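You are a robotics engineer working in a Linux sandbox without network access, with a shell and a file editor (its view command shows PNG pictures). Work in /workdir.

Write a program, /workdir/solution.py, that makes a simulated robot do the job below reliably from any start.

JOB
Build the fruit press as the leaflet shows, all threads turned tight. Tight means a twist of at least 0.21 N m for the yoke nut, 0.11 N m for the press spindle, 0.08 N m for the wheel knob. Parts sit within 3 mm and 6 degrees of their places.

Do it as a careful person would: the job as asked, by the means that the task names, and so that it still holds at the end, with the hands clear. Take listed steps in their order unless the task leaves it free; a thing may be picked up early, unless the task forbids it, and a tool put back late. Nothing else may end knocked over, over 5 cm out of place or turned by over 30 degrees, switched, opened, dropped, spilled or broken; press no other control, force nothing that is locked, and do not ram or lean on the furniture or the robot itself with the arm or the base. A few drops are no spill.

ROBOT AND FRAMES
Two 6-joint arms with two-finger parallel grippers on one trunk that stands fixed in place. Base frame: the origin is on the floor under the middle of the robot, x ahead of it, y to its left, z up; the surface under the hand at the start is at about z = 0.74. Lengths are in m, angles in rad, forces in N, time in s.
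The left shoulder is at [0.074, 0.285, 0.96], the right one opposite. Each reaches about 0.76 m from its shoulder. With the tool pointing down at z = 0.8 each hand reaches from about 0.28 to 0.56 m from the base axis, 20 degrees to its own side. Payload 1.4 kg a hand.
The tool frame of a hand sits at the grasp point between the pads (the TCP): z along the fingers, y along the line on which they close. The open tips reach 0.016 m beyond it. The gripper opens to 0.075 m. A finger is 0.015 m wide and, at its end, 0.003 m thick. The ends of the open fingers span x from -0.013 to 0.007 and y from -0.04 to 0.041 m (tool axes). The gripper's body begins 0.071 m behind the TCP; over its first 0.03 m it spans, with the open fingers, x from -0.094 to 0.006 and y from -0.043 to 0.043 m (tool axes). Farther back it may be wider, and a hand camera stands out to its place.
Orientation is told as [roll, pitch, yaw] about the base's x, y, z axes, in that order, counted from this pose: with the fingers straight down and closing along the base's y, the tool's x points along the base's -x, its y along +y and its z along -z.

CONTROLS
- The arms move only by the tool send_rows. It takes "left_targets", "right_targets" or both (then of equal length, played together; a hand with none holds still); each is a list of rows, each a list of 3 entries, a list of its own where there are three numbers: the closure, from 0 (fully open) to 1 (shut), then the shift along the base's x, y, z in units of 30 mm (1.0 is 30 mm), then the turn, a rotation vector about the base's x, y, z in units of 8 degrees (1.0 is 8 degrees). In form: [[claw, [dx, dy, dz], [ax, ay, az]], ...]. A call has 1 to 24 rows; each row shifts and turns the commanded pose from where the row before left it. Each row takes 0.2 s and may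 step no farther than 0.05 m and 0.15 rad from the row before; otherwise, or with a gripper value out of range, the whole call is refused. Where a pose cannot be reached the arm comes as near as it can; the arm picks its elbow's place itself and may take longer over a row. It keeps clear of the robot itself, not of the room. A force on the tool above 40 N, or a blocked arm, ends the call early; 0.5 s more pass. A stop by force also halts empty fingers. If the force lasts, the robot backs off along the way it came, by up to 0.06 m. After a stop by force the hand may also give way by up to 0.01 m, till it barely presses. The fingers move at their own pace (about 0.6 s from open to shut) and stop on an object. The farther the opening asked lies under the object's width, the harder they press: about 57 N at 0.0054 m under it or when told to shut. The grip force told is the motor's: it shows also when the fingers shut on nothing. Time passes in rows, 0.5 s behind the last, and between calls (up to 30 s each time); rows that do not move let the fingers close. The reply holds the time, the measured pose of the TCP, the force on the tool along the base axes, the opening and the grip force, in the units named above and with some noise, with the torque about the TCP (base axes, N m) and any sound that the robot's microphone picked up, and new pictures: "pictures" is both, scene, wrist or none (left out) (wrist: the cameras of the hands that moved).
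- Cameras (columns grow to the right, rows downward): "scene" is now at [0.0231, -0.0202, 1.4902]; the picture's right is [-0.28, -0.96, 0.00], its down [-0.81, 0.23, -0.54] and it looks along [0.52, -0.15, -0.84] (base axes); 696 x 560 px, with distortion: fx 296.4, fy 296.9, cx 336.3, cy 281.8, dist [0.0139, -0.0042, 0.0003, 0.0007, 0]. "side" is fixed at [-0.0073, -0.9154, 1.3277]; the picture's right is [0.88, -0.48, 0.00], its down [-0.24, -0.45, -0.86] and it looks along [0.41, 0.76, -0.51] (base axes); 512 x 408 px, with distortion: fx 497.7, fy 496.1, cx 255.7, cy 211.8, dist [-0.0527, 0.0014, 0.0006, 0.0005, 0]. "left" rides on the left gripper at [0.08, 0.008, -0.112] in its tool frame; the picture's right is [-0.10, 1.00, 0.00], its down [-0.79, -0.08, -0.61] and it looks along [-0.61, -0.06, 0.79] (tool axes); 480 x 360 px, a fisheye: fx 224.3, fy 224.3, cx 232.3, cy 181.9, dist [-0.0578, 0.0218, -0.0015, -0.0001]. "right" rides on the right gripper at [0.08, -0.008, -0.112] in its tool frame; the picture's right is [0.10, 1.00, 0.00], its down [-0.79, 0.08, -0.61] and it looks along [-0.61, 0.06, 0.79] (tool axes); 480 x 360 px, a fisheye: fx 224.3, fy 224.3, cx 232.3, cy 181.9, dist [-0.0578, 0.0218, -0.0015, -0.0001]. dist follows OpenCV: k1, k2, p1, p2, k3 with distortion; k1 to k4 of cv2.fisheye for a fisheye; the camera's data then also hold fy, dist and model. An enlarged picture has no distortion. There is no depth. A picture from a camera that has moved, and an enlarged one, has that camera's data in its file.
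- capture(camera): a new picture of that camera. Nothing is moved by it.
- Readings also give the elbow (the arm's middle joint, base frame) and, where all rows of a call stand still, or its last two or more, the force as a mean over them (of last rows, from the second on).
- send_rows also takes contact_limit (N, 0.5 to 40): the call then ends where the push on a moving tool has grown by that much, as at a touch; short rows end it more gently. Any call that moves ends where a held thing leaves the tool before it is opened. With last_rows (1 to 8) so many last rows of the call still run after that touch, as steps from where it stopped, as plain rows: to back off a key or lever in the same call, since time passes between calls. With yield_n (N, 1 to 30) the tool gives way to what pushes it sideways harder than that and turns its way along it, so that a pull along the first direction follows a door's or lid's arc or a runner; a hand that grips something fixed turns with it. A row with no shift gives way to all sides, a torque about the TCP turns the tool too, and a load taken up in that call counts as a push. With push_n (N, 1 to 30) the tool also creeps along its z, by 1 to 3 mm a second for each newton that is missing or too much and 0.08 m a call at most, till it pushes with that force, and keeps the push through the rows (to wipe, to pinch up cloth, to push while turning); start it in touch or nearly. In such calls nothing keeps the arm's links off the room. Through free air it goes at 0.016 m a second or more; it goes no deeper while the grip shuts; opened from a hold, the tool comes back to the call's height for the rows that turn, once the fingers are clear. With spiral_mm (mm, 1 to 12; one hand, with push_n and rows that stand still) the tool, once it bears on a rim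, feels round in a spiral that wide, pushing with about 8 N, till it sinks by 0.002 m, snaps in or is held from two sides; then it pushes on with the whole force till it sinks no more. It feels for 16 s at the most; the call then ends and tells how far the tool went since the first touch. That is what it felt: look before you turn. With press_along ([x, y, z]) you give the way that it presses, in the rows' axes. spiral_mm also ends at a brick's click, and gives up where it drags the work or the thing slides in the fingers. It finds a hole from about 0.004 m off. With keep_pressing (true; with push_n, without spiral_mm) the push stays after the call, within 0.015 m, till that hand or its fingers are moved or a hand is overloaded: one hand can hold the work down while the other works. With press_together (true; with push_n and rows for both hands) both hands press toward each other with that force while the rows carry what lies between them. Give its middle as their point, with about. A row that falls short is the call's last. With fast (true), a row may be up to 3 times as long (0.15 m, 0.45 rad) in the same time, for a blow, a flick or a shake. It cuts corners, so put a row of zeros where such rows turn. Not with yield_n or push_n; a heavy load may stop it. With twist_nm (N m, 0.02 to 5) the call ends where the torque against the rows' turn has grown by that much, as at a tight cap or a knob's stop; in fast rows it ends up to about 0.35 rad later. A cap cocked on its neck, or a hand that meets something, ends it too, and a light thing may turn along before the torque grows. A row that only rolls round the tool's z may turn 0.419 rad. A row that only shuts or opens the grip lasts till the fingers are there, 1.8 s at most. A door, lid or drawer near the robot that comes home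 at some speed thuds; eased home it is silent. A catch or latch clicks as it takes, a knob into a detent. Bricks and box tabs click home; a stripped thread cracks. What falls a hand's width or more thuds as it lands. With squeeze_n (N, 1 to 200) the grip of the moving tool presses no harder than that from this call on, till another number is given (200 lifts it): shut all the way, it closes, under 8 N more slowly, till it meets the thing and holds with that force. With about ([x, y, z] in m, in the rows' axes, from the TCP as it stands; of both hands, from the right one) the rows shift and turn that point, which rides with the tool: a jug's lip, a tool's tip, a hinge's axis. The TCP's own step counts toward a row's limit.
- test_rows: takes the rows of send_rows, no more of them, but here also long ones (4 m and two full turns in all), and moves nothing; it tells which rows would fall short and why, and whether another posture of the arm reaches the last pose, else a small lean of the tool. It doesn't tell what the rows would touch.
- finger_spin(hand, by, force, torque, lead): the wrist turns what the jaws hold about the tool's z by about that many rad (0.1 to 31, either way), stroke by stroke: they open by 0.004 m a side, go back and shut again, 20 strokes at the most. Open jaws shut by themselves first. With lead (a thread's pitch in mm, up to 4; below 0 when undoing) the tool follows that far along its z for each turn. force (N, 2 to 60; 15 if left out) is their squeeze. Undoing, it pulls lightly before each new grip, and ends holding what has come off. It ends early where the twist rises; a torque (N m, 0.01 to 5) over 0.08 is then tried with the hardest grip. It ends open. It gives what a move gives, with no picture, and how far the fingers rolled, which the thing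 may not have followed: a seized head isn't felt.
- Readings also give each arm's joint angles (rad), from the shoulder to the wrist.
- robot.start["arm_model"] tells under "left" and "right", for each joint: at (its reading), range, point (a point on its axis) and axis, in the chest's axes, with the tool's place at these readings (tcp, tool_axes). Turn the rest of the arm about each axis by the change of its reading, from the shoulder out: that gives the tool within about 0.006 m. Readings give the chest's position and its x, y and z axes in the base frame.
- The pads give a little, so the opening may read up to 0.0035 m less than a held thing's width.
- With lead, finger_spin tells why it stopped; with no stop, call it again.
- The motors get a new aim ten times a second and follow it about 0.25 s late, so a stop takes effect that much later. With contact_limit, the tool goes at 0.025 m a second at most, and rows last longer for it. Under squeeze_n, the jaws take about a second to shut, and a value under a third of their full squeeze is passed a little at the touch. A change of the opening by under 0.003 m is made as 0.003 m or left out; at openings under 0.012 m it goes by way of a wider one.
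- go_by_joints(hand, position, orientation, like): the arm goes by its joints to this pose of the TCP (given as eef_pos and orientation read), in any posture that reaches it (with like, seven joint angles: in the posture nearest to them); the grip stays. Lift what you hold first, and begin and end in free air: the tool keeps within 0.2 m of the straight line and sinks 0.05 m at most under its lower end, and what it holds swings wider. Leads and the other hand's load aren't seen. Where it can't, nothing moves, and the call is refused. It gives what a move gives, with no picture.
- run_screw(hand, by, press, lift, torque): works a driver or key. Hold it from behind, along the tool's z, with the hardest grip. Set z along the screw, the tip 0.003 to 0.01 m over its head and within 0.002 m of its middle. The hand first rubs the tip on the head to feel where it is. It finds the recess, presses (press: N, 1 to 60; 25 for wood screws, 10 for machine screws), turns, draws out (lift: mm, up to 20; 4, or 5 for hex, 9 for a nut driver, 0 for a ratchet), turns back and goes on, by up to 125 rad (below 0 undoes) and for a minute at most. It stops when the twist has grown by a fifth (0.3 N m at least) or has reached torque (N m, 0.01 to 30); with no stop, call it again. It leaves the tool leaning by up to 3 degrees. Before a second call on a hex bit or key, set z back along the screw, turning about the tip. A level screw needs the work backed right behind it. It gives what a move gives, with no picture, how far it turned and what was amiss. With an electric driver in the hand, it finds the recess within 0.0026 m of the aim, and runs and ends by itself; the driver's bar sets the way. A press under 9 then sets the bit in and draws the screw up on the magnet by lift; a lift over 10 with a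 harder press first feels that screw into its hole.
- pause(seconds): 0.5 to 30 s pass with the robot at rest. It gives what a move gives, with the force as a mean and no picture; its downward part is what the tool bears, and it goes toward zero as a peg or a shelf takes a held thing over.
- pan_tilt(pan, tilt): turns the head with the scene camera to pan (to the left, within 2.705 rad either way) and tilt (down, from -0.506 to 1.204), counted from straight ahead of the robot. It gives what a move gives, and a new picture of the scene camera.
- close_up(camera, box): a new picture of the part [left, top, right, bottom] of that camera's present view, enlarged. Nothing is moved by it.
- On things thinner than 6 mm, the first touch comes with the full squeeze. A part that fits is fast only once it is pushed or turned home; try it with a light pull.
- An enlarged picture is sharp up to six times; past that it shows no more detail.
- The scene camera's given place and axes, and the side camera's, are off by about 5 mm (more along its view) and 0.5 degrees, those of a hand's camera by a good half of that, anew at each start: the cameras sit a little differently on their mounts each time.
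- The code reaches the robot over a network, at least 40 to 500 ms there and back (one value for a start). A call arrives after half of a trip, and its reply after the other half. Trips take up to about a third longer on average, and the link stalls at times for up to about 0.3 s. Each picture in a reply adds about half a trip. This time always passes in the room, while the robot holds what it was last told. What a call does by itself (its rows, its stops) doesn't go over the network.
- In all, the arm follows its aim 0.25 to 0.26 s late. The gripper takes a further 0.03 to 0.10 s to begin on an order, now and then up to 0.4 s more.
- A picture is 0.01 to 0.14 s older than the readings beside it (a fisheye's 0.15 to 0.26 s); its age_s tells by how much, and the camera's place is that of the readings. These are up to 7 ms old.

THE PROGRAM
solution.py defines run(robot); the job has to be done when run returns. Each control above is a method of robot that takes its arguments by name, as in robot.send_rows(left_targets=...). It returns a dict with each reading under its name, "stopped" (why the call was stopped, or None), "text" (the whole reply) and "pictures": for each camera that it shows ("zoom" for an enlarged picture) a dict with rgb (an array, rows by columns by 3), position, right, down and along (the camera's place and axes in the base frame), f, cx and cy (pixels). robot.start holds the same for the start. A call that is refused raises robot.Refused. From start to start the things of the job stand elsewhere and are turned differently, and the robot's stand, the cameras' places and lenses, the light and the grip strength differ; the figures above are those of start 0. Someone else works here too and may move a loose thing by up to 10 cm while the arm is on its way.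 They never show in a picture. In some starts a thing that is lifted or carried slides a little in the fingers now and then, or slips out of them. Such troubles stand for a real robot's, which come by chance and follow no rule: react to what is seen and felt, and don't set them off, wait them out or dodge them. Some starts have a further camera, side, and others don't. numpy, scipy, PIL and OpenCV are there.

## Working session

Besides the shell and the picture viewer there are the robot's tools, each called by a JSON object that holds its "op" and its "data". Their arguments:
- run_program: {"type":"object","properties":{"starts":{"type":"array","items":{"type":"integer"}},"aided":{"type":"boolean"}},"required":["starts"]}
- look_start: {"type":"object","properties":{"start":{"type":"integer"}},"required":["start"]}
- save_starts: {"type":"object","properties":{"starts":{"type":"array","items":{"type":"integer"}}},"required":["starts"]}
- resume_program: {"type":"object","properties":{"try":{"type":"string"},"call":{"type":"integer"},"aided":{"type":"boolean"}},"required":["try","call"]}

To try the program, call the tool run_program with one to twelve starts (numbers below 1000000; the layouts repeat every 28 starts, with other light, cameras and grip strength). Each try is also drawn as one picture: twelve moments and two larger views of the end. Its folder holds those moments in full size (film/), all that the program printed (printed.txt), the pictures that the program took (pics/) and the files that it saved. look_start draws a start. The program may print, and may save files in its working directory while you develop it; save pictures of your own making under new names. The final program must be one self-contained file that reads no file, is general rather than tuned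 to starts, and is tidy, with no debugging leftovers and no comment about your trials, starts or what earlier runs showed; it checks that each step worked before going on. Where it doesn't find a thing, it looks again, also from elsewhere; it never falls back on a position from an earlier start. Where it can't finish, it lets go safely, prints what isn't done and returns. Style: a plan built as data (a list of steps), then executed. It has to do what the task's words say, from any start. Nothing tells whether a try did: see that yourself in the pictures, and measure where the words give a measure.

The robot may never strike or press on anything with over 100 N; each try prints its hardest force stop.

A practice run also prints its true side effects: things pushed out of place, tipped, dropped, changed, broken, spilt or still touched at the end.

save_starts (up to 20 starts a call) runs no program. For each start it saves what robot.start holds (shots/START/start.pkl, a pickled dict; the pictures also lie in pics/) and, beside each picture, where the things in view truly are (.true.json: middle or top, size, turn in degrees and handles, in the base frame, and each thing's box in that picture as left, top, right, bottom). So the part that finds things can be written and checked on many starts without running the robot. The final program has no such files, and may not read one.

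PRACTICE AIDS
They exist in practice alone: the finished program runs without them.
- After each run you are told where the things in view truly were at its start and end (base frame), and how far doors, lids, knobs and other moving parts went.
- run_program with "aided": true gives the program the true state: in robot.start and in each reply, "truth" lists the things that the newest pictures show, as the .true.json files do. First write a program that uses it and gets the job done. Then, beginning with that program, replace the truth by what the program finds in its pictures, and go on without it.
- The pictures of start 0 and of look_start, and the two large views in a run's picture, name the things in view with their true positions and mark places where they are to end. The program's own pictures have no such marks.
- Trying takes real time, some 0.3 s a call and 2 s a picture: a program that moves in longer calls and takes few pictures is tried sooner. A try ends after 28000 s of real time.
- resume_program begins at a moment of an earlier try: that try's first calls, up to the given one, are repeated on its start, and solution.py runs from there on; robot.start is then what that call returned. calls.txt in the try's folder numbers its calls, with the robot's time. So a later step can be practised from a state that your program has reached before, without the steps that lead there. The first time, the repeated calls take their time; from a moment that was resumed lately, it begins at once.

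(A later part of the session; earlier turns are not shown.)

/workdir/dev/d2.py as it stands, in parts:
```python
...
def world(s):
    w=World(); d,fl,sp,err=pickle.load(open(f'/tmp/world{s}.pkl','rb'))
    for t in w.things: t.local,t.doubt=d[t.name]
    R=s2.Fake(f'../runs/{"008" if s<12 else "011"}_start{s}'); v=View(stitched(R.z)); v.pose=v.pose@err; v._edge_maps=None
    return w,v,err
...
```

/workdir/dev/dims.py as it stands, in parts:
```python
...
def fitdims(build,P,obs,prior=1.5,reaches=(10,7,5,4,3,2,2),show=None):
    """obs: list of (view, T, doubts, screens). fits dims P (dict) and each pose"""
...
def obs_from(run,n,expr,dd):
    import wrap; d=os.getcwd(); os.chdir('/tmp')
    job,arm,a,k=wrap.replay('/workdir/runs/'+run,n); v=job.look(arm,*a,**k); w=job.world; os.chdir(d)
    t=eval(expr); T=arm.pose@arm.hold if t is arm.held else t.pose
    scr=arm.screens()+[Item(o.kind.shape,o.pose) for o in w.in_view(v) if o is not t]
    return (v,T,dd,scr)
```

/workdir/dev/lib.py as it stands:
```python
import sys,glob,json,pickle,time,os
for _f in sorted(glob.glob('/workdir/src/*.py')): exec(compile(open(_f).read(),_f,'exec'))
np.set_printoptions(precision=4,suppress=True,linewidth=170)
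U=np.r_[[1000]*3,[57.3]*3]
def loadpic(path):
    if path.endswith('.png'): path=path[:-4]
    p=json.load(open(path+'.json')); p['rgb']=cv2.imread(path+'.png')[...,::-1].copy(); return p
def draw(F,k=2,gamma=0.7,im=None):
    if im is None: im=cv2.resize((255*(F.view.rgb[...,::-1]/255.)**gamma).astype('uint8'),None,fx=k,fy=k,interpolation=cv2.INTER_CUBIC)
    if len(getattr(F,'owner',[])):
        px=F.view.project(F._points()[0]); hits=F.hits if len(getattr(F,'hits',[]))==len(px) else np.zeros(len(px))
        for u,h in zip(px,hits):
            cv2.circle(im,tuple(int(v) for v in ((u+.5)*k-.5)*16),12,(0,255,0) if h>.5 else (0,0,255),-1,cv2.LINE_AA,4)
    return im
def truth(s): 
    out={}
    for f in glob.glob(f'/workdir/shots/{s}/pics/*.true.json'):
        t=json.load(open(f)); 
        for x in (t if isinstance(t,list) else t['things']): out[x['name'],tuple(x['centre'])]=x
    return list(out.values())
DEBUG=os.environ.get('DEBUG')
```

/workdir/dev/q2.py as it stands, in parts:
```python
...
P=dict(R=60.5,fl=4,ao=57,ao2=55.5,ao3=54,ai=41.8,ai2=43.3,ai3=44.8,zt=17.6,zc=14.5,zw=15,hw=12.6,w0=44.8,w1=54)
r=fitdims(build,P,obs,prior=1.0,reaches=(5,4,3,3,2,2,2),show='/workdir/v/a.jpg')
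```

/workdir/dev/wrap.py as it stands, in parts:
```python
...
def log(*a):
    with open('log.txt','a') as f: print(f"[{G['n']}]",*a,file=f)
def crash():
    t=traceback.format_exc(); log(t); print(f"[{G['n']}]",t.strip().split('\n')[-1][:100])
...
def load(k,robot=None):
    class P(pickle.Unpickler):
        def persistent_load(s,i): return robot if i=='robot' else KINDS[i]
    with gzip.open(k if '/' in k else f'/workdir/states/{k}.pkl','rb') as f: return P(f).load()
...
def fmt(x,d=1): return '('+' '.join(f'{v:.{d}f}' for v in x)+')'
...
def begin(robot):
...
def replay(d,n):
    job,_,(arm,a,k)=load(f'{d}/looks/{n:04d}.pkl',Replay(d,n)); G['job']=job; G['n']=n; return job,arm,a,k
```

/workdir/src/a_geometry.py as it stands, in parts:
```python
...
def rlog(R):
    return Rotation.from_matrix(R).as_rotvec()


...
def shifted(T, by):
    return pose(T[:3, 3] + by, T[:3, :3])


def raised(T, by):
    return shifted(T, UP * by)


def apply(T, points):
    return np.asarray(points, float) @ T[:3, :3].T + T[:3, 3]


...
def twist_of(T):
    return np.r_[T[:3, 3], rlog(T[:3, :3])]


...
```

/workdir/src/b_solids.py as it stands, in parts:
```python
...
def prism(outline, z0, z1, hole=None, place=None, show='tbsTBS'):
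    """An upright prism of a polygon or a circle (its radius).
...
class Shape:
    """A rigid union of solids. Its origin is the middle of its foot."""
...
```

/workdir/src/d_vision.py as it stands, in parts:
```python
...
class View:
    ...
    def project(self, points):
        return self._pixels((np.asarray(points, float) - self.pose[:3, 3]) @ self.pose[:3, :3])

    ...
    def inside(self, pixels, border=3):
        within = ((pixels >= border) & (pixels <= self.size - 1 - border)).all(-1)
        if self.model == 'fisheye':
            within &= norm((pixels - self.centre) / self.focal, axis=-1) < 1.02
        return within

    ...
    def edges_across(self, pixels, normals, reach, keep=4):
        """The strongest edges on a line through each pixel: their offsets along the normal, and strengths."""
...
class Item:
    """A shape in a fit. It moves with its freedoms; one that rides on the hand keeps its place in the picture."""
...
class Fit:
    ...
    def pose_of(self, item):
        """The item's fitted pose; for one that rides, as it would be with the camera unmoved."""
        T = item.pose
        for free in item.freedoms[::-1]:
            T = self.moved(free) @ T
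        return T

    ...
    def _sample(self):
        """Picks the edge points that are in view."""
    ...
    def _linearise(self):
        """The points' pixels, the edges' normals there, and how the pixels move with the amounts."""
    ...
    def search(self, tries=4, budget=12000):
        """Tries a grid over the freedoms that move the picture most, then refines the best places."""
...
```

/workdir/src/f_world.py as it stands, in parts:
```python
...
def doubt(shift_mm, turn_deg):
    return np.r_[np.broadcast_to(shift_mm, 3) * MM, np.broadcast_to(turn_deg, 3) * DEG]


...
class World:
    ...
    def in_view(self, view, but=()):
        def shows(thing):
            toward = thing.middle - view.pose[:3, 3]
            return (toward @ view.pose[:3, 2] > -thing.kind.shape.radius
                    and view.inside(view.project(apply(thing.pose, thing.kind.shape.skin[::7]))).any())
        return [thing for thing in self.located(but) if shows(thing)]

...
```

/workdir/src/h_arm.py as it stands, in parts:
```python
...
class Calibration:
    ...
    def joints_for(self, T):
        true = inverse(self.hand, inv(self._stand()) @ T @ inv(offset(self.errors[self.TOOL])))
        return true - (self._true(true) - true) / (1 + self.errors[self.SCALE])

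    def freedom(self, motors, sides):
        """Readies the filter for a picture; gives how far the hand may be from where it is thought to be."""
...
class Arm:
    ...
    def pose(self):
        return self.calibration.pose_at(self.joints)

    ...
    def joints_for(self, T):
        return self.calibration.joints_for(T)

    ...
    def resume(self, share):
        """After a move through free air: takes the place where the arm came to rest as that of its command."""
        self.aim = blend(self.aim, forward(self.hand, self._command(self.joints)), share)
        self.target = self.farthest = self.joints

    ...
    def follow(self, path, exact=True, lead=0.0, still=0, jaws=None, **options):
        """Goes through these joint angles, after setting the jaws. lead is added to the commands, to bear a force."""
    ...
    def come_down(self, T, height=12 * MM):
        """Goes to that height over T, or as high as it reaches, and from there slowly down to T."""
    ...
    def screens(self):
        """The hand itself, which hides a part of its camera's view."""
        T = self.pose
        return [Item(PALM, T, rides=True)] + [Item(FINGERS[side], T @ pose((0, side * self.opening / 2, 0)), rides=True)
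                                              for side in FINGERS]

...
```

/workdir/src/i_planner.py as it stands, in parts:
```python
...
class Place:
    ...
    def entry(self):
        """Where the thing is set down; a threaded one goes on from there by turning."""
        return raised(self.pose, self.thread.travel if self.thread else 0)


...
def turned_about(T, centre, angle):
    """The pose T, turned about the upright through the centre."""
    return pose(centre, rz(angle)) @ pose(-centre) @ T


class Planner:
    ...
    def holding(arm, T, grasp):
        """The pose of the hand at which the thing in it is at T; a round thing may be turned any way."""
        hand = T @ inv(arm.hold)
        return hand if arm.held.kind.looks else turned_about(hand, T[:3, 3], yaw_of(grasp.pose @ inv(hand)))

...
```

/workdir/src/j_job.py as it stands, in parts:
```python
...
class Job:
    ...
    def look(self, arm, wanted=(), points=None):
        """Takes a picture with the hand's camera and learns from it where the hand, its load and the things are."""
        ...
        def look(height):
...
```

{"op": "resume_program", "data": {"try": "018_start3", "call": 250}}

```text
start 3: the program ran to its end; ended at 625 s after 27 calls; force stops 0; side effects: fp nut0 is still touched; picture: runs/022_start3/film.png
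truly, at the start (base frame, m): press base middle [0.52, -0.077, 0.826], turned -108.0 degrees; sieve base middle [0.502, 0.156, 0.749], turned -109.0 degrees; beech stave middle [0.323, -0.235, 0.786], turned -17.0 degrees; beech stave middle [0.307, -0.288, 0.786], turned -17.0 degrees; beech stave middle [0.291, -0.341, 0.786], turned -17.0 degrees; beech stave middle [0.275, -0.393, 0.786], turned -17.0 degrees; beech stave middle [0.259, -0.446, 0.786], turned -17.0 degrees; beech stave middle [0.376, -0.252, 0.786], turned -17.0 degrees; beech stave middle [0.36, -0.304, 0.786], turned -17.0 degrees; beech stave middle [0.344, -0.357, 0.786], turned -17.0 degrees; beech stave middle [0.328, -0.41, 0.786], turned -17.0 degrees; beech stave middle [0.313, -0.462, 0.786], turned -17.0 degrees; top hoop middle [0.753, 0.199, 0.747], turned -138.0 degrees; press block middle [0.579, -0.389, 0.782], turned 125.0 degrees; thrust cap middle [0.341, -0.133, 0.748], turned -67.0 degrees; press yoke middle [0.425, -0.323, 0.752], turned -106.0 degrees
truly, at the end (base frame, m): press base middle [0.365, -0.075, 0.826], turned -107.0 degrees; sieve base middle [0.378, -0.079, 0.771], turned -142.0 degrees; beech stave middle [0.323, -0.235, 0.786], turned -17.0 degrees; beech stave middle [0.307, -0.288, 0.786], turned -17.0 degrees; beech stave middle [0.291, -0.341, 0.786], turned -17.0 degrees; beech stave middle [0.275, -0.393, 0.786], turned -17.0 degrees; beech stave middle [0.259, -0.446, 0.786], turned -17.0 degrees; beech stave middle [0.376, -0.252, 0.786], turned -17.0 degrees; beech stave middle [0.36, -0.304, 0.786], turned -17.0 degrees; beech stave middle [0.344, -0.357, 0.786], turned -17.0 degrees; beech stave middle [0.328, -0.41, 0.786], turned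 -17.0 degrees; beech stave middle [0.313, -0.462, 0.786], turned -17.0 degrees; top hoop middle [0.753, 0.199, 0.747], turned -138.0 degrees; press block middle [0.379, -0.077, 0.807], turned 171.0 degrees; thrust cap middle [0.378, -0.077, 0.844], turned -111.0 degrees; press yoke middle [0.376, -0.079, 0.894], turned 73.0 degrees
```

```bash
cd /workdir; grep "AT\|TEXT\|Error\|LOOK" runs/022_start3/log.txt | cut -c1-330 | head -50
```

```text
[251] AT hover (0.0 1.0 6.0 -0.1 -0.3 179.9) t 515.6
[252]  LOOK r corr (-0.0 -0.0 -0.0) (0.1 -0.1 0.0) base:533/71/67(0.2 0.1 0.0) sieve:703/74/69 yoke:563/81/71 block:132/77/74 held 125/67/56 d(0.6 -0.0 0.5 0.1 0.1 0.0) 0.3s
[252] AT looked (-0.3 0.5 6.6 -0.1 -0.3 180.0) t 515.6
[253] AT start 2 0 (1.8 -0.4 0.6 -0.1 0.0 179.7) t 519.9
[254] TEXT stopped in row 2 (right hand): it sank and bears again, or is held from two sides; the commanded pose is now the measured one the right tool went since the first touch: [-0.0014, 0.005, -0.0061] | stopped in row 2 (right hand): it sank and bears again, or is held from two sides; the commanded pose is now the measured 
[254] AT spiral (-2.6 -1.4 -6.2 0.2 4.9 -179.8) t 530.2
[254] AT F [0.3 0.9 0.5]
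[256] AT start 0 2 (0.2 1.2 0.6 -0.7 0.9 179.6) t 534.9
[257] TEXT stopped in row 2 (right hand): it sank and bears again, or is held from two sides; the commanded pose is now the measured one the right tool went since the first touch: [0.0024, -0.0062, -0.0054] | stopped in row 2 (right hand): it sank and bears again, or is held from two sides; the commanded pose is now the measured
[257] AT spiral (6.7 5.9 -4.8 0.5 -0.3 -179.9) t 547.1
[257] AT F [-0.4 -0.4  0.5]
[259] AT start -2 0 (-1.1 -0.7 0.3 0.4 0.6 179.3) t 551.6
[260] TEXT stopped in row 2 (right hand): it sank and bears again, or is held from two sides; the commanded pose is now the measured one the right tool went since the first touch: [-0.0028, 0.0037, -0.0062] | stopped in row 2 (right hand): it sank and bears again, or is held from two sides; the commanded pose is now the measured
[260] AT spiral (-3.5 -3.0 -5.7 -0.9 -4.7 179.6) t 561.7
[260] AT F [-0.3  0.6  0.6]
[262] AT start 0 -2 (-0.6 -3.6 0.8 -0.1 1.0 179.4) t 566.4
[263] TEXT stopped in row 2 (right hand): it sank and bears again, or is held from two sides; the commanded pose is now the measured one the right tool went since the first touch: [-0.0003, 0.0031, -0.0067] | stopped in row 2 (right hand): it sank and bears again, or is held from two sides; the commanded pose is now the measured
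[263] AT spiral (-3.5 -3.2 -5.7 0.5 -4.3 179.7) t 576.3
[263] AT F [-0.1 -0.3  0.2]
[266] AT peck -1.2 -1.8 (-0.9 -2.9 0.4 0.7 0.5 -179.9) t 584.5
[267] AT peck -1.2 -0.6 (-0.6 -1.2 0.4 0.0 -0.1 179.9) t 588.0
[268] AT peck -1.2 0.6 (-1.4 -0.7 0.6 0.4 -0.1 -179.9) t 591.5
[269] AT peck -1.2 1.8 (-1.4 0.9 0.2 0.1 0.1 -180.0) t 595.3
[270] AT peck 0 -1.8 (-0.4 -3.5 0.6 -0.6 0.2 180.0) t 599.0
[271] AT peck 0 -0.6 (-1.0 -1.8 0.4 -0.3 0.3 180.0) t 602.7
[272] AT peck 0 0.6 (-0.6 -1.4 0.4 0.8 0.2 -179.8) t 606.2
[273] AT peck 0 1.8 (-0.9 -0.3 0.3 0.3 0.1 -180.0) t 609.9
[274] AT peck 1.2 -1.8 (1.0 -3.8 0.5 0.4 0.0 -179.8) t 613.5
[275] AT peck 1.2 -0.6 (1.2 -3.2 0.4 -0.3 0.1 179.9) t 617.2
[276] AT peck 1.2 0.6 (1.3 -1.3 0.5 0.4 0.5 -180.0) t 620.9
[277] AT peck 1.2 1.8 (0.2 -1.1 0.4 0.7 0.2 -180.0) t 624.6
```

```bash
cd /workdir; ls runs/022_start3/film; python3 -c "
import cv2
im=cv2.imread('runs/022_start3/film.png'); print(im.shape)
im=cv2.imread('runs/022_start3/film/'+sorted(__import__('os').listdir('runs/022_start3/film'))[-1]); print(im.shape)"; sed -n '/^\[253\]/,/^\[268\]/p' runs/022_start3/log.txt | grep rows | cut -c1-130
```

```text
00_511s.png
01_511s.png
02_547s.png
03_547s.png
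04_547s.png
05_576s.png
06_576s.png
07_610s.png
08_610s.png
09_610s.png
10_625s.png
11_625s.png
(1000, 1280, 3)
(400, 640, 3)
[253]  r rows13 z196 lag (-0.4 0.4 -1.4) (-0.0 0.0 -0.3) F (-0 0 0) M (0.00 0.02 -0.03) w28.4
[255]  r rows6 z208 lag (-0.6 0.6 7.2) (0.8 -0.6 -0.0) F (-0 -0 -1) M (-0.02 -0.05 0.03) w26.8
[256]  r rows9 z196 lag (-0.7 0.1 -1.4) (-0.3 0.7 -0.4) F (0 1 4) M (0.03 0.07 -0.01) w26.8
[258]  r rows5 z209 lag (1.5 1.0 6.9) (0.5 -0.5 -0.0) F (1 -0 -1) M (-0.02 -0.02 0.00) w26.8
[259]  r rows9 z195 lag (-0.8 -0.8 -1.7) (0.3 0.3 -0.7) F (1 0 5) M (0.05 0.02 -0.01) w26.8
[261]  r rows5 z210 lag (0.7 0.6 8.1) (0.6 -0.5 0.0) F (-1 1 -2) M (0.00 -0.03 -0.05) w26.8
[262]  r rows9 z196 lag (-1.3 1.0 -1.2) (0.1 0.6 -0.5) F (0 -0 4) M (0.01 0.02 0.04) w26.8
[264]  r rows5 z209 lag (0.5 0.9 7.5) (0.6 -0.7 -0.0) F (0 -0 -1) M (-0.02 -0.03 0.01) w26.8
[265]  r rows9 z196 lag (-1.0 0.5 -4.3) (0.1 0.8 -0.5) F (1 -0 2) M (-0.02 0.01 -0.02) w26.8
[266]  r rows14 z196 lag (-1.2 0.1 7.4) (-0.5 -0.2 0.2) F (2 1 9) M (0.04 0.03 0.00) w26.8
[267]  r rows13 z196 lag (-0.7 -0.4 7.4) (-0.0 -0.0 -0.1) F (1 1 8) M (0.05 0.06 0.00) w26.8
[268]  r rows13 z196 lag (-1.2 0.6 7.6) (-0.2 0.1 0.1) F (1 1 10) M (0.07 0.03 -0.02) w26.8
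```

View /workdir/runs/022_start3/film.png

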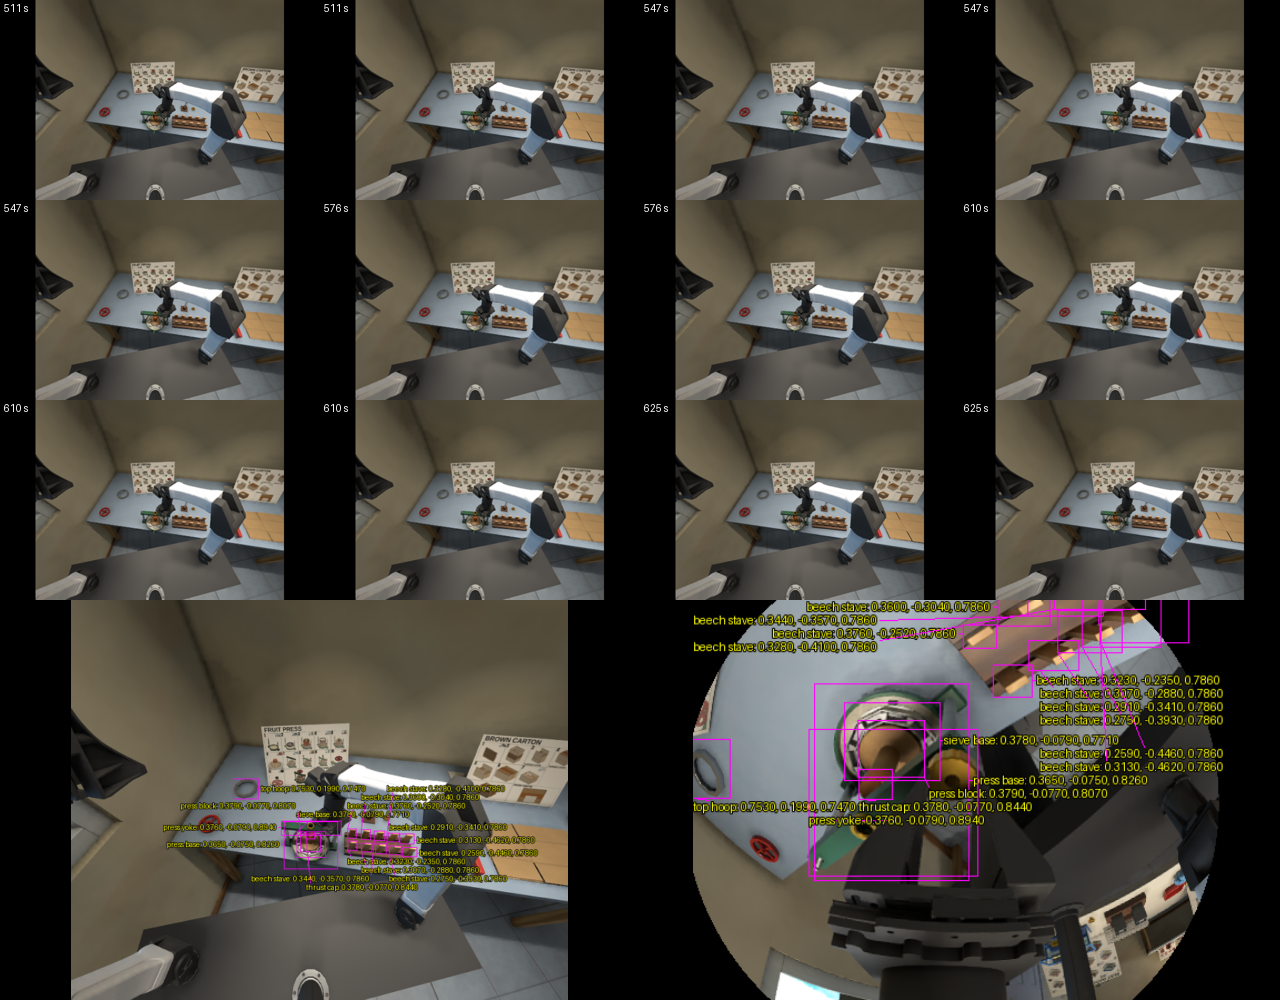

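```bash
cd /workdir; cat > solution.py <<'E'
import sys
sys.path.insert(0,'/workdir/dev')
from wrap import *
import copy
def run(robot):
    try:
        job,(arm,grasp,place)=begin(robot); R=arm.robot; w=job.world; nut=arm.held
        def over(z,x=0,y=0,a=0): return turned_about(job.planner.holding(arm,place.entry@at(x,y,z),grasp),(place.entry@at(x,y,z))[:3,3],a)
        def pos(): return twist_of(inv(place.entry)@arm.pose@arm.hold@at(R=rz(np.pi)))*U
        def where(t): log('AT',t,fmt(pos()[:5]),fmt(arm.force,0)); return pos()
        def see():
            c=copy.deepcopy(arm.calibration); h=arm.hold,arm.first_hold; arm.calibration.covariance[arm.calibration.DRIFT,arm.calibration.DRIFT]+=np.eye(6)*.005**2
            job.look(arm,[w.base],apply(place.entry,NUT.shape.skin)); where('   seen'); arm.calibration=c; arm.hold,arm.first_hold=h
        where('first'); see()
        arm.come_down(over(7)); arm.resume(1); arm.come_down(over(7)); arm.resume(.5)
        job.look(arm,[w.base],apply(place.entry,NUT.shape.skin)); where('looked')
        seen=0
        for x,y in itertools.product((-1.6,-.8,0,.8),(-1.2,-.4,.4,1.2)):
            arm.come_down(over(-5,x,y),.012); p=where(f'peck {x} {y}')
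            if (p[2]<-1 and seen<2) or (x,y)==(.8,1.2): see(); seen+=1
        for x,y,turn in ((1.5,0,0),(-.5,2,0),(-.5,-2,0),(1.5,0,.5),(-.5,2,.5),(-.5,-2,.5)):
            arm.come_down(over(-4,x,y),.012); where(f'start {x} {y} {turn}')
            t=np.arange(1,23)
            path=[over(-4,x+(1+.12*k)*np.cos(k*.9),y+(1+.12*k)*np.sin(k*.9),-turn*(1-abs(k-11)/11)*2) for k in t]
            arm.follow(arm.joints_for(np.array(path+[over(-4,x,y),over(-7,x,y)])),exact=False,still=1); where('  rubbed'); see()
    except Exception: crash()
E
```

```text
(no output)
```

{"op": "resume_program", "data": {"try": "018_start3", "call": 250}}

```text
start 3: the program ran to its end; ended at 643 s after 47 calls; force stops 0; side effects: fp nut0 is still touched; picture: runs/023_start3/film.png
truly, at the start (base frame, m): press base middle [0.52, -0.077, 0.826], turned -108.0 degrees; sieve base middle [0.502, 0.156, 0.749], turned -109.0 degrees; beech stave middle [0.323, -0.235, 0.786], turned -17.0 degrees; beech stave middle [0.307, -0.288, 0.786], turned -17.0 degrees; beech stave middle [0.291, -0.341, 0.786], turned -17.0 degrees; beech stave middle [0.275, -0.393, 0.786], turned -17.0 degrees; beech stave middle [0.259, -0.446, 0.786], turned -17.0 degrees; beech stave middle [0.376, -0.252, 0.786], turned -17.0 degrees; beech stave middle [0.36, -0.304, 0.786], turned -17.0 degrees; beech stave middle [0.344, -0.357, 0.786], turned -17.0 degrees; beech stave middle [0.328, -0.41, 0.786], turned -17.0 degrees; beech stave middle [0.313, -0.462, 0.786], turned -17.0 degrees; top hoop middle [0.753, 0.199, 0.747], turned -138.0 degrees; press block middle [0.579, -0.389, 0.782], turned 125.0 degrees; thrust cap middle [0.341, -0.133, 0.748], turned -67.0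 degrees; press yoke middle [0.425, -0.323, 0.752], turned -106.0 degrees
truly, at the end (base frame, m): press base middle [0.365, -0.075, 0.826], turned -106.0 degrees; sieve base middle [0.378, -0.079, 0.771], turned -142.0 degrees; beech stave middle [0.323, -0.235, 0.786], turned -17.0 degrees; beech stave middle [0.307, -0.288, 0.786], turned -17.0 degrees; beech stave middle [0.291, -0.341, 0.786], turned -17.0 degrees; beech stave middle [0.275, -0.393, 0.786], turned -17.0 degrees; beech stave middle [0.259, -0.446, 0.786], turned -17.0 degrees; beech stave middle [0.376, -0.252, 0.786], turned -17.0 degrees; beech stave middle [0.36, -0.304, 0.786], turned -17.0 degrees; beech stave middle [0.344, -0.357, 0.786], turned -17.0 degrees; beech stave middle [0.328, -0.41, 0.786], turned -17.0 degrees; beech stave middle [0.313, -0.462, 0.786], turned -17.0 degrees; top hoop middle [0.753, 0.199, 0.747], turned -138.0 degrees; press block middle [0.379, -0.078, 0.807], turned 172.0 degrees; thrust cap middle [0.379, -0.078, 0.844], turned -111.0 degrees; press yoke middle [0.378, -0.079, 0.894], turned 74.0 degrees
```

```bash
cd /workdir; grep "AT\|TEXT\|Error" runs/023_start3/log.txt | cut -c1-130 | head -60
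```

```text
[250] AT first (-1.0 -0.2 -1.5 0.3 0.2) (-1 2 2)
[251] AT    seen (-1.2 -0.9 -1.2 0.3 0.3) (-1 2 2)
[254] AT looked (-1.5 -0.4 6.3 0.3 0.4) (-0 0 0)
[255] AT peck -1.6 -1.2 (-2.1 -1.6 -5.2 -0.0 -0.0) (2 -1 -0)
[256] AT    seen (-1.7 -1.8 -6.3 1.8 -2.1) (2 -1 -0)
[257] AT peck -1.6 -0.4 (-1.7 -1.8 -4.7 -0.0 0.1) (-0 1 0)
[258] AT    seen (-1.4 -2.0 -5.6 0.0 -0.7) (-0 1 0)
[259] AT peck -1.6 0.4 (-2.1 -1.8 -5.6 -0.4 -0.1) (0 2 4)
[260] AT peck -1.6 1.2 (-1.5 1.0 -0.0 0.3 -0.0) (-0 0 5)
[261] AT peck -0.8 -1.2 (-1.5 -1.2 -3.6 0.1 0.1) (0 0 3)
[262] AT peck -0.8 -0.4 (-1.5 -1.1 -3.6 0.2 0.2) (-1 1 4)
[263] AT peck -0.8 0.4 (-1.5 -0.9 -3.6 -0.1 0.2) (-1 0 4)
[264] AT peck -0.8 1.2 (-2.3 -1.9 -4.5 -0.4 0.1) (0 0 3)
[265] AT peck 0 -1.2 (-0.3 -2.5 0.9 0.4 0.1) (1 1 8)
[266] AT peck 0 -0.4 (0.4 -1.2 0.7 0.4 -0.4) (2 1 7)
[267] AT peck 0 0.4 (-1.0 -0.8 0.5 0.3 -0.2) (1 1 7)
[268] AT peck 0 1.2 (0.2 0.2 0.6 0.4 -0.3) (1 1 8)
[269] AT peck 0.8 -1.2 (0.5 -2.9 1.1 0.3 -0.1) (0 0 7)
[270] AT peck 0.8 -0.4 (0.0 -2.0 0.8 0.2 -0.1) (1 0 8)
[271] AT peck 0.8 0.4 (0.4 -1.1 0.7 0.3 -0.1) (1 0 8)
[272] AT peck 0.8 1.2 (0.6 -0.2 0.5 0.4 -0.2) (2 0 8)
[273] AT    seen (1.9 0.6 0.1 -1.4 0.6) (2 0 8)
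[274] AT start 1.5 0 0 (1.7 -1.6 0.8 0.2 -0.1) (0 -0 8)
[276] AT   rubbed (4.1 3.0 -0.0 1.7 0.3) (2 -1 3)
[277] AT    seen (6.3 4.5 -0.3 -0.7 1.3) (2 -1 3)
[278] AT start -0.5 2 0 (-0.7 0.4 0.2 0.3 0.0) (2 2 8)
[280] AT   rubbed (1.6 4.1 -0.0 1.5 0.5) (3 1 3)
[281] AT    seen (3.9 5.6 -0.3 -0.6 1.5) (3 1 3)
[282] AT start -0.5 -2 0 (-0.5 -4.5 1.3 0.3 0.0) (1 1 6)
[284] AT   rubbed (-2.8 -2.6 -4.4 0.6 1.1) (3 1 0)
[285] AT    seen (-1.3 -1.4 -5.0 -0.8 2.0) (3 1 0)
[286] AT start 1.5 0 0.5 (2.4 -3.1 0.8 0.2 0.0) (1 2 7)
[288] AT   rubbed (1.5 -0.8 0.7 1.0 1.1) (2 0 4)
[289] AT    seen (2.9 0.1 -0.0 -0.7 2.0) (2 0 4)
[290] AT start -0.5 2 0.5 (-0.5 -0.8 0.5 -0.1 -0.0) (0 2 6)
[292] AT   rubbed (-1.9 -1.3 -4.1 -0.0 1.4) (2 1 1)
[293] AT    seen (-1.3 -1.2 -5.0 -1.5 2.3) (2 1 1)
[294] AT start -0.5 -2 0.5 (-0.1 -4.3 1.1 0.4 0.1) (0 1 6)
[296] AT   rubbed (1.5 -2.2 0.8 0.9 0.5) (3 0 3)
[297] AT    seen (3.0 -1.2 -0.1 -0.8 1.6) (3 0 3)
```

```bash
cd /workdir/dev; export OMP_NUM_THREADS=1 OPENBLAS_NUM_THREADS=1; cat > q7.py <<'E'
from wrap import *
os.chdir('/tmp'); ims=[]
for r,n in (('018_start3',246),('023_start3',258)):
    job,arm,a,k=replay('/workdir/runs/'+r,n); v=job.look(arm,*a,**k); w=job.world
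    F=Fit(v,[Item(t.kind.shape,t.pose) for t in w.in_view(v)]+[Item(arm.held.kind.shape,arm.pose@arm.hold)],None,arm.screens()); F._sample()
    px,nn,_=F._linearise(); wh,st=v.edges_across(px,nn,2.5); F.hits=(np.minimum(2*st,1)*np.exp(-.5*(wh/.9)**2)).max(1)
    ims.append(draw(F,800/v.size[0])); print(v.size,v.focal,arm.hold[:3,3]*1e3,np.degrees(rlog(arm.hold[:3,:3])),arm.mount[:3,3]*1e3)
cv2.imwrite('/workdir/v/a.jpg',np.hstack(ims),[1,90])
E
python3 q7.py
```

```text
[480 480] [423.6 423.6] [  2.3429   0.3166 -23.3054] [ -1.2513   1.9553 -44.9261] [-77.7799  -8.3121 110.3903]
[480 480] [432.3 432.3] [  2.1447   0.3346 -23.2252] [ -0.9541   2.5965 -44.9522] [-77.7799  -8.3121 110.3903]
```

View /workdir/v/a.jpg

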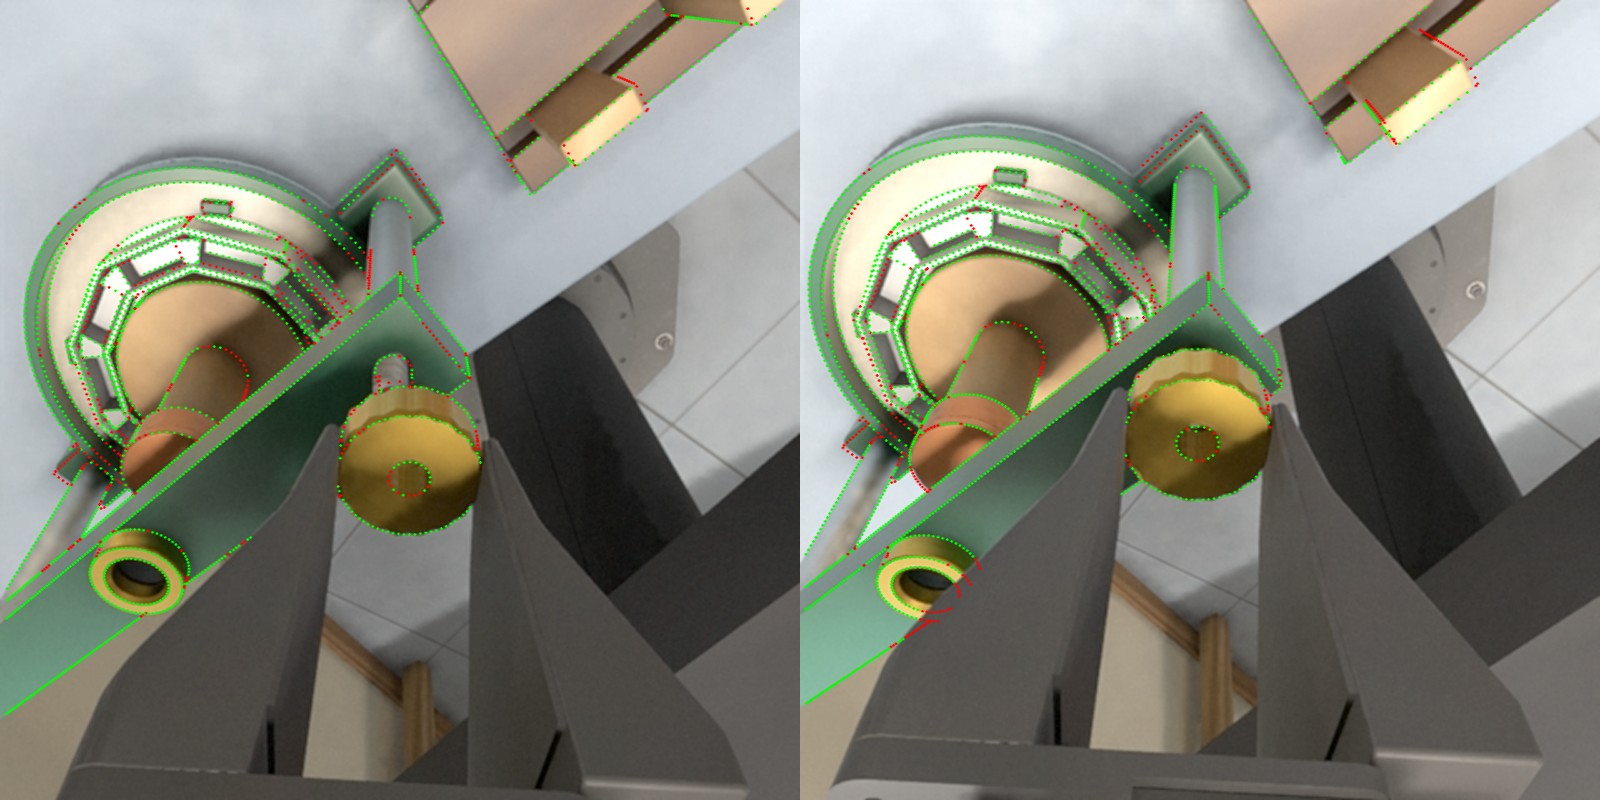

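```bash
cd /workdir/dev; export OMP_NUM_THREADS=1 OPENBLAS_NUM_THREADS=1; cat > q8.py <<'E'
from wrap import *
os.chdir('/tmp'); out=[]
for f in glob.glob('/workdir/runs/01[78]_*/looks/*.pkl'):
    try: job,_,(arm,a,k)=load(f,None)
    except Exception as e: continue
    arm.lens.pose=arm.pose@arm.mount; eye=arm.lens.pose[:3,3]
    for name,t in (('w.nuts[0]',job.world.nuts[0]),('w.nuts[1]',job.world.nuts[1]),('w.knob',job.world.knob)):
        if t.located:
            d=t.middle-eye; px=arm.lens.project(t.middle)
            zoom=len(a)>1 and a[1] is not None
            if norm(d)<.3 and arm.lens.inside(px,20) and (not zoom or np.abs(px-arm.lens.project(np.mean(a[1],0))).max()<85): out.append((round(np.degrees(np.arcsin(-d[2]/norm(d)))),round(norm(d),3),zoom,f.split('/')[3],f[-8:-4],name))
for o in sorted(out)[:14]: print(o)
E
python3 q8.py
```

```text
(32, np.float64(0.198), True, '018_start3', '0045', 'w.knob')
(32, np.float64(0.199), True, '017_start3', '0044', 'w.knob')
(34, np.float64(0.202), True, '018_start3', '0050', 'w.knob')
(34, np.float64(0.285), False, '018_start3', '0237', 'w.nuts[1]')
(35, np.float64(0.203), False, '017_start3', '0051', 'w.knob')
(35, np.float64(0.203), True, '017_start3', '0049', 'w.knob')
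(35, np.float64(0.203), True, '017_start3', '0050', 'w.knob')
(38, np.float64(0.294), False, '018_start0', '0048', 'w.knob')
(39, np.float64(0.25), False, '018_start0', '0018', 'w.nuts[1]')
(40, np.float64(0.234), True, '018_start3', '0022', 'w.nuts[1]')
(40, np.float64(0.259), True, '018_start0', '0073', 'w.nuts[1]')
(41, np.float64(0.23), True, '017_start3', '0021', 'w.nuts[1]')
(41, np.float64(0.232), False, '018_start3', '0021', 'w.nuts[1]')
(41, np.float64(0.235), False, '018_start2', '0040', 'w.nuts[0]')
```

```bash
cd /workdir/dev; export OMP_NUM_THREADS=1 OPENBLAS_NUM_THREADS=1; cat > q9.py <<'E'
from wrap import *
import collections
os.chdir('/tmp'); R=collections.defaultdict(list)
top={'nut':Shape([prism(14.8,-1,0,4.3,show='tT')]),'knob':Shape([prism(13.1,-1,0,show='t'),prism(9,-1,0,show='t')])}
for f in sorted(glob.glob('/workdir/runs/018_*/looks/*.pkl')):
    run,n=f.split('/')[3],int(f[-8:-4])
    job,arm,a,k=replay('/workdir/runs/'+run,n); w=job.world
    arm.lens.pose=arm.pose@arm.mount; eye=arm.lens.pose[:3,3]
    ts=[(i,t,t.pose) for i,t in enumerate((*w.nuts,w.knob)) if t.located and norm(t.middle-eye)<.3 and arm.lens.inside(arm.lens.project(t.middle),20)]
    if not ts or arm.calibration.looks<3: continue
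    for i,t,T in ts: t.local=None
    v=job.look(arm,(),a[1] if len(a)>1 else None)
    good=sum(t.sighting.seen for t in w.things if t.shown)
    for i,t,T in ts:
        T=raised(T,.014); it=Item(top[t.kind.name],T,(freedom(T,(3,3,0),0),)); F=Fit(v,[it],None,arm.screens()+w.screens(v)).search()
        if it.seen>30 and it.match>.55 and good>300:
            p=F.pose_of(it)[:3,3]; d=p-v.pose[:3,3]; R[run,i,round(p[0]/.03),round(p[1]/.03)].append((n,p,d/-d[2]))
for k,o in R.items():
    if len(o)<2: continue
    A=np.vstack([np.c_[np.eye(2),d[:2]] for n,p,d in o]); b=np.concatenate([p[:2] for n,p,d in o]); x=np.linalg.lstsq(A,b,rcond=None)[0]
    print(k,len(o),'top',round(14+x[2]*1e3,1),'+-',round(np.sqrt(inv(A.T@A)[2,2]),1),'res',round(np.std(A@x-b)*1e3,1))
E
python3 q9.py
```

```text
('018_start0', 1, 12, -1) 4 top 14.5 +- 1.7 res 0.1
('018_start0', 2, 11, -4) 3 top 14.9 +- 3.4 res 0.6
('018_start0', 1, 12, -2) 8 top 15.5 +- 0.7 res 0.4
('018_start0', 2, 13, 0) 9 top 14.8 +- 0.5 res 0.4
('018_start2', 1, 10, -3) 2 top 16.2 +- 0.9 res 0.3
('018_start2', 0, 13, 6) 2 top 176.8 +- 170.8 res 0.1
('018_start3', 0, 16, 1) 2 top 65.1 +- 230.4 res 0.1
('018_start3', 1, 13, -1) 2 top 14.5 +- 1.2 res 0.5
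('018_start3', 0, 17, -8) 3 top 16.2 +- 1.2 res 0.3
('018_start3', 1, 15, -15) 2 top 15.5 +- 1.0 res 0.4
('018_start3', 2, 19, -8) 3 top 13.1 +- 1.1 res 0.5
('018_start5', 0, 11, -5) 4 top 16.0 +- 0.8 res 0.1
('018_start5', 2, 17, -13) 2 top 68.8 +- 352.4 res 0.0
```

```bash
cd /workdir/dev; export OMP_NUM_THREADS=1 OPENBLAS_NUM_THREADS=1; cat > q6.py <<'E'
from wrap import *
from dims import *
tb=doubt((3,3,.3),.2); hd=doubt((3,.5,2),(1,2,.1))
def build(R,z0,r): return Shape([prism(R,z0,15.5,r,show='tbsT')])
obs=[obs_from('018_start3',n,'w.nuts[0]',tb) for n in (237,238,240)]+[obs_from('018_start3',n,'w.nuts[0]',hd) for n in (246,248)]
obs=[(v,shifted(T,(v.pose[:3,3]-T[:3,3])*[1,1,0]*.015),d,s) for v,T,d,s in obs]
fitdims(build,dict(R=14.7,z0=4,r=4.3),obs,prior=1.0,reaches=(8,6,5,4,4,4,4))
def build(R,r,z0): return Shape([prism(R,z0,14.8),prism(r,13,14.8,show='t')])
obs=[obs_from('018_start0',n,'w.knob',tb) for n in (19,33,34,45)]+[obs_from('018_start0',n,'w.knob',hd) for n in (40,)]+[obs_from('018_start3',50,'w.knob',tb)]
fitdims(build,dict(R=13.2,r=9,z0=3),obs,prior=1.5,reaches=(6,5,4,4,4,4,4))
E
python3 q6.py
```

```text
R=14.6(0.0) z0=3.3(0.2) r=4.2(0.1) [np.float32(0.84), np.float32(0.66), np.float32(0.6), np.float32(0.63), np.float32(0.59)]
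R=13.2(0.0) r=9.1(0.0) z0=2.0(0.1) [np.float32(0.53), np.float32(0.55), np.float32(0.57), np.float32(0.63), np.float32(0.52), np.float32(0.38)]
```

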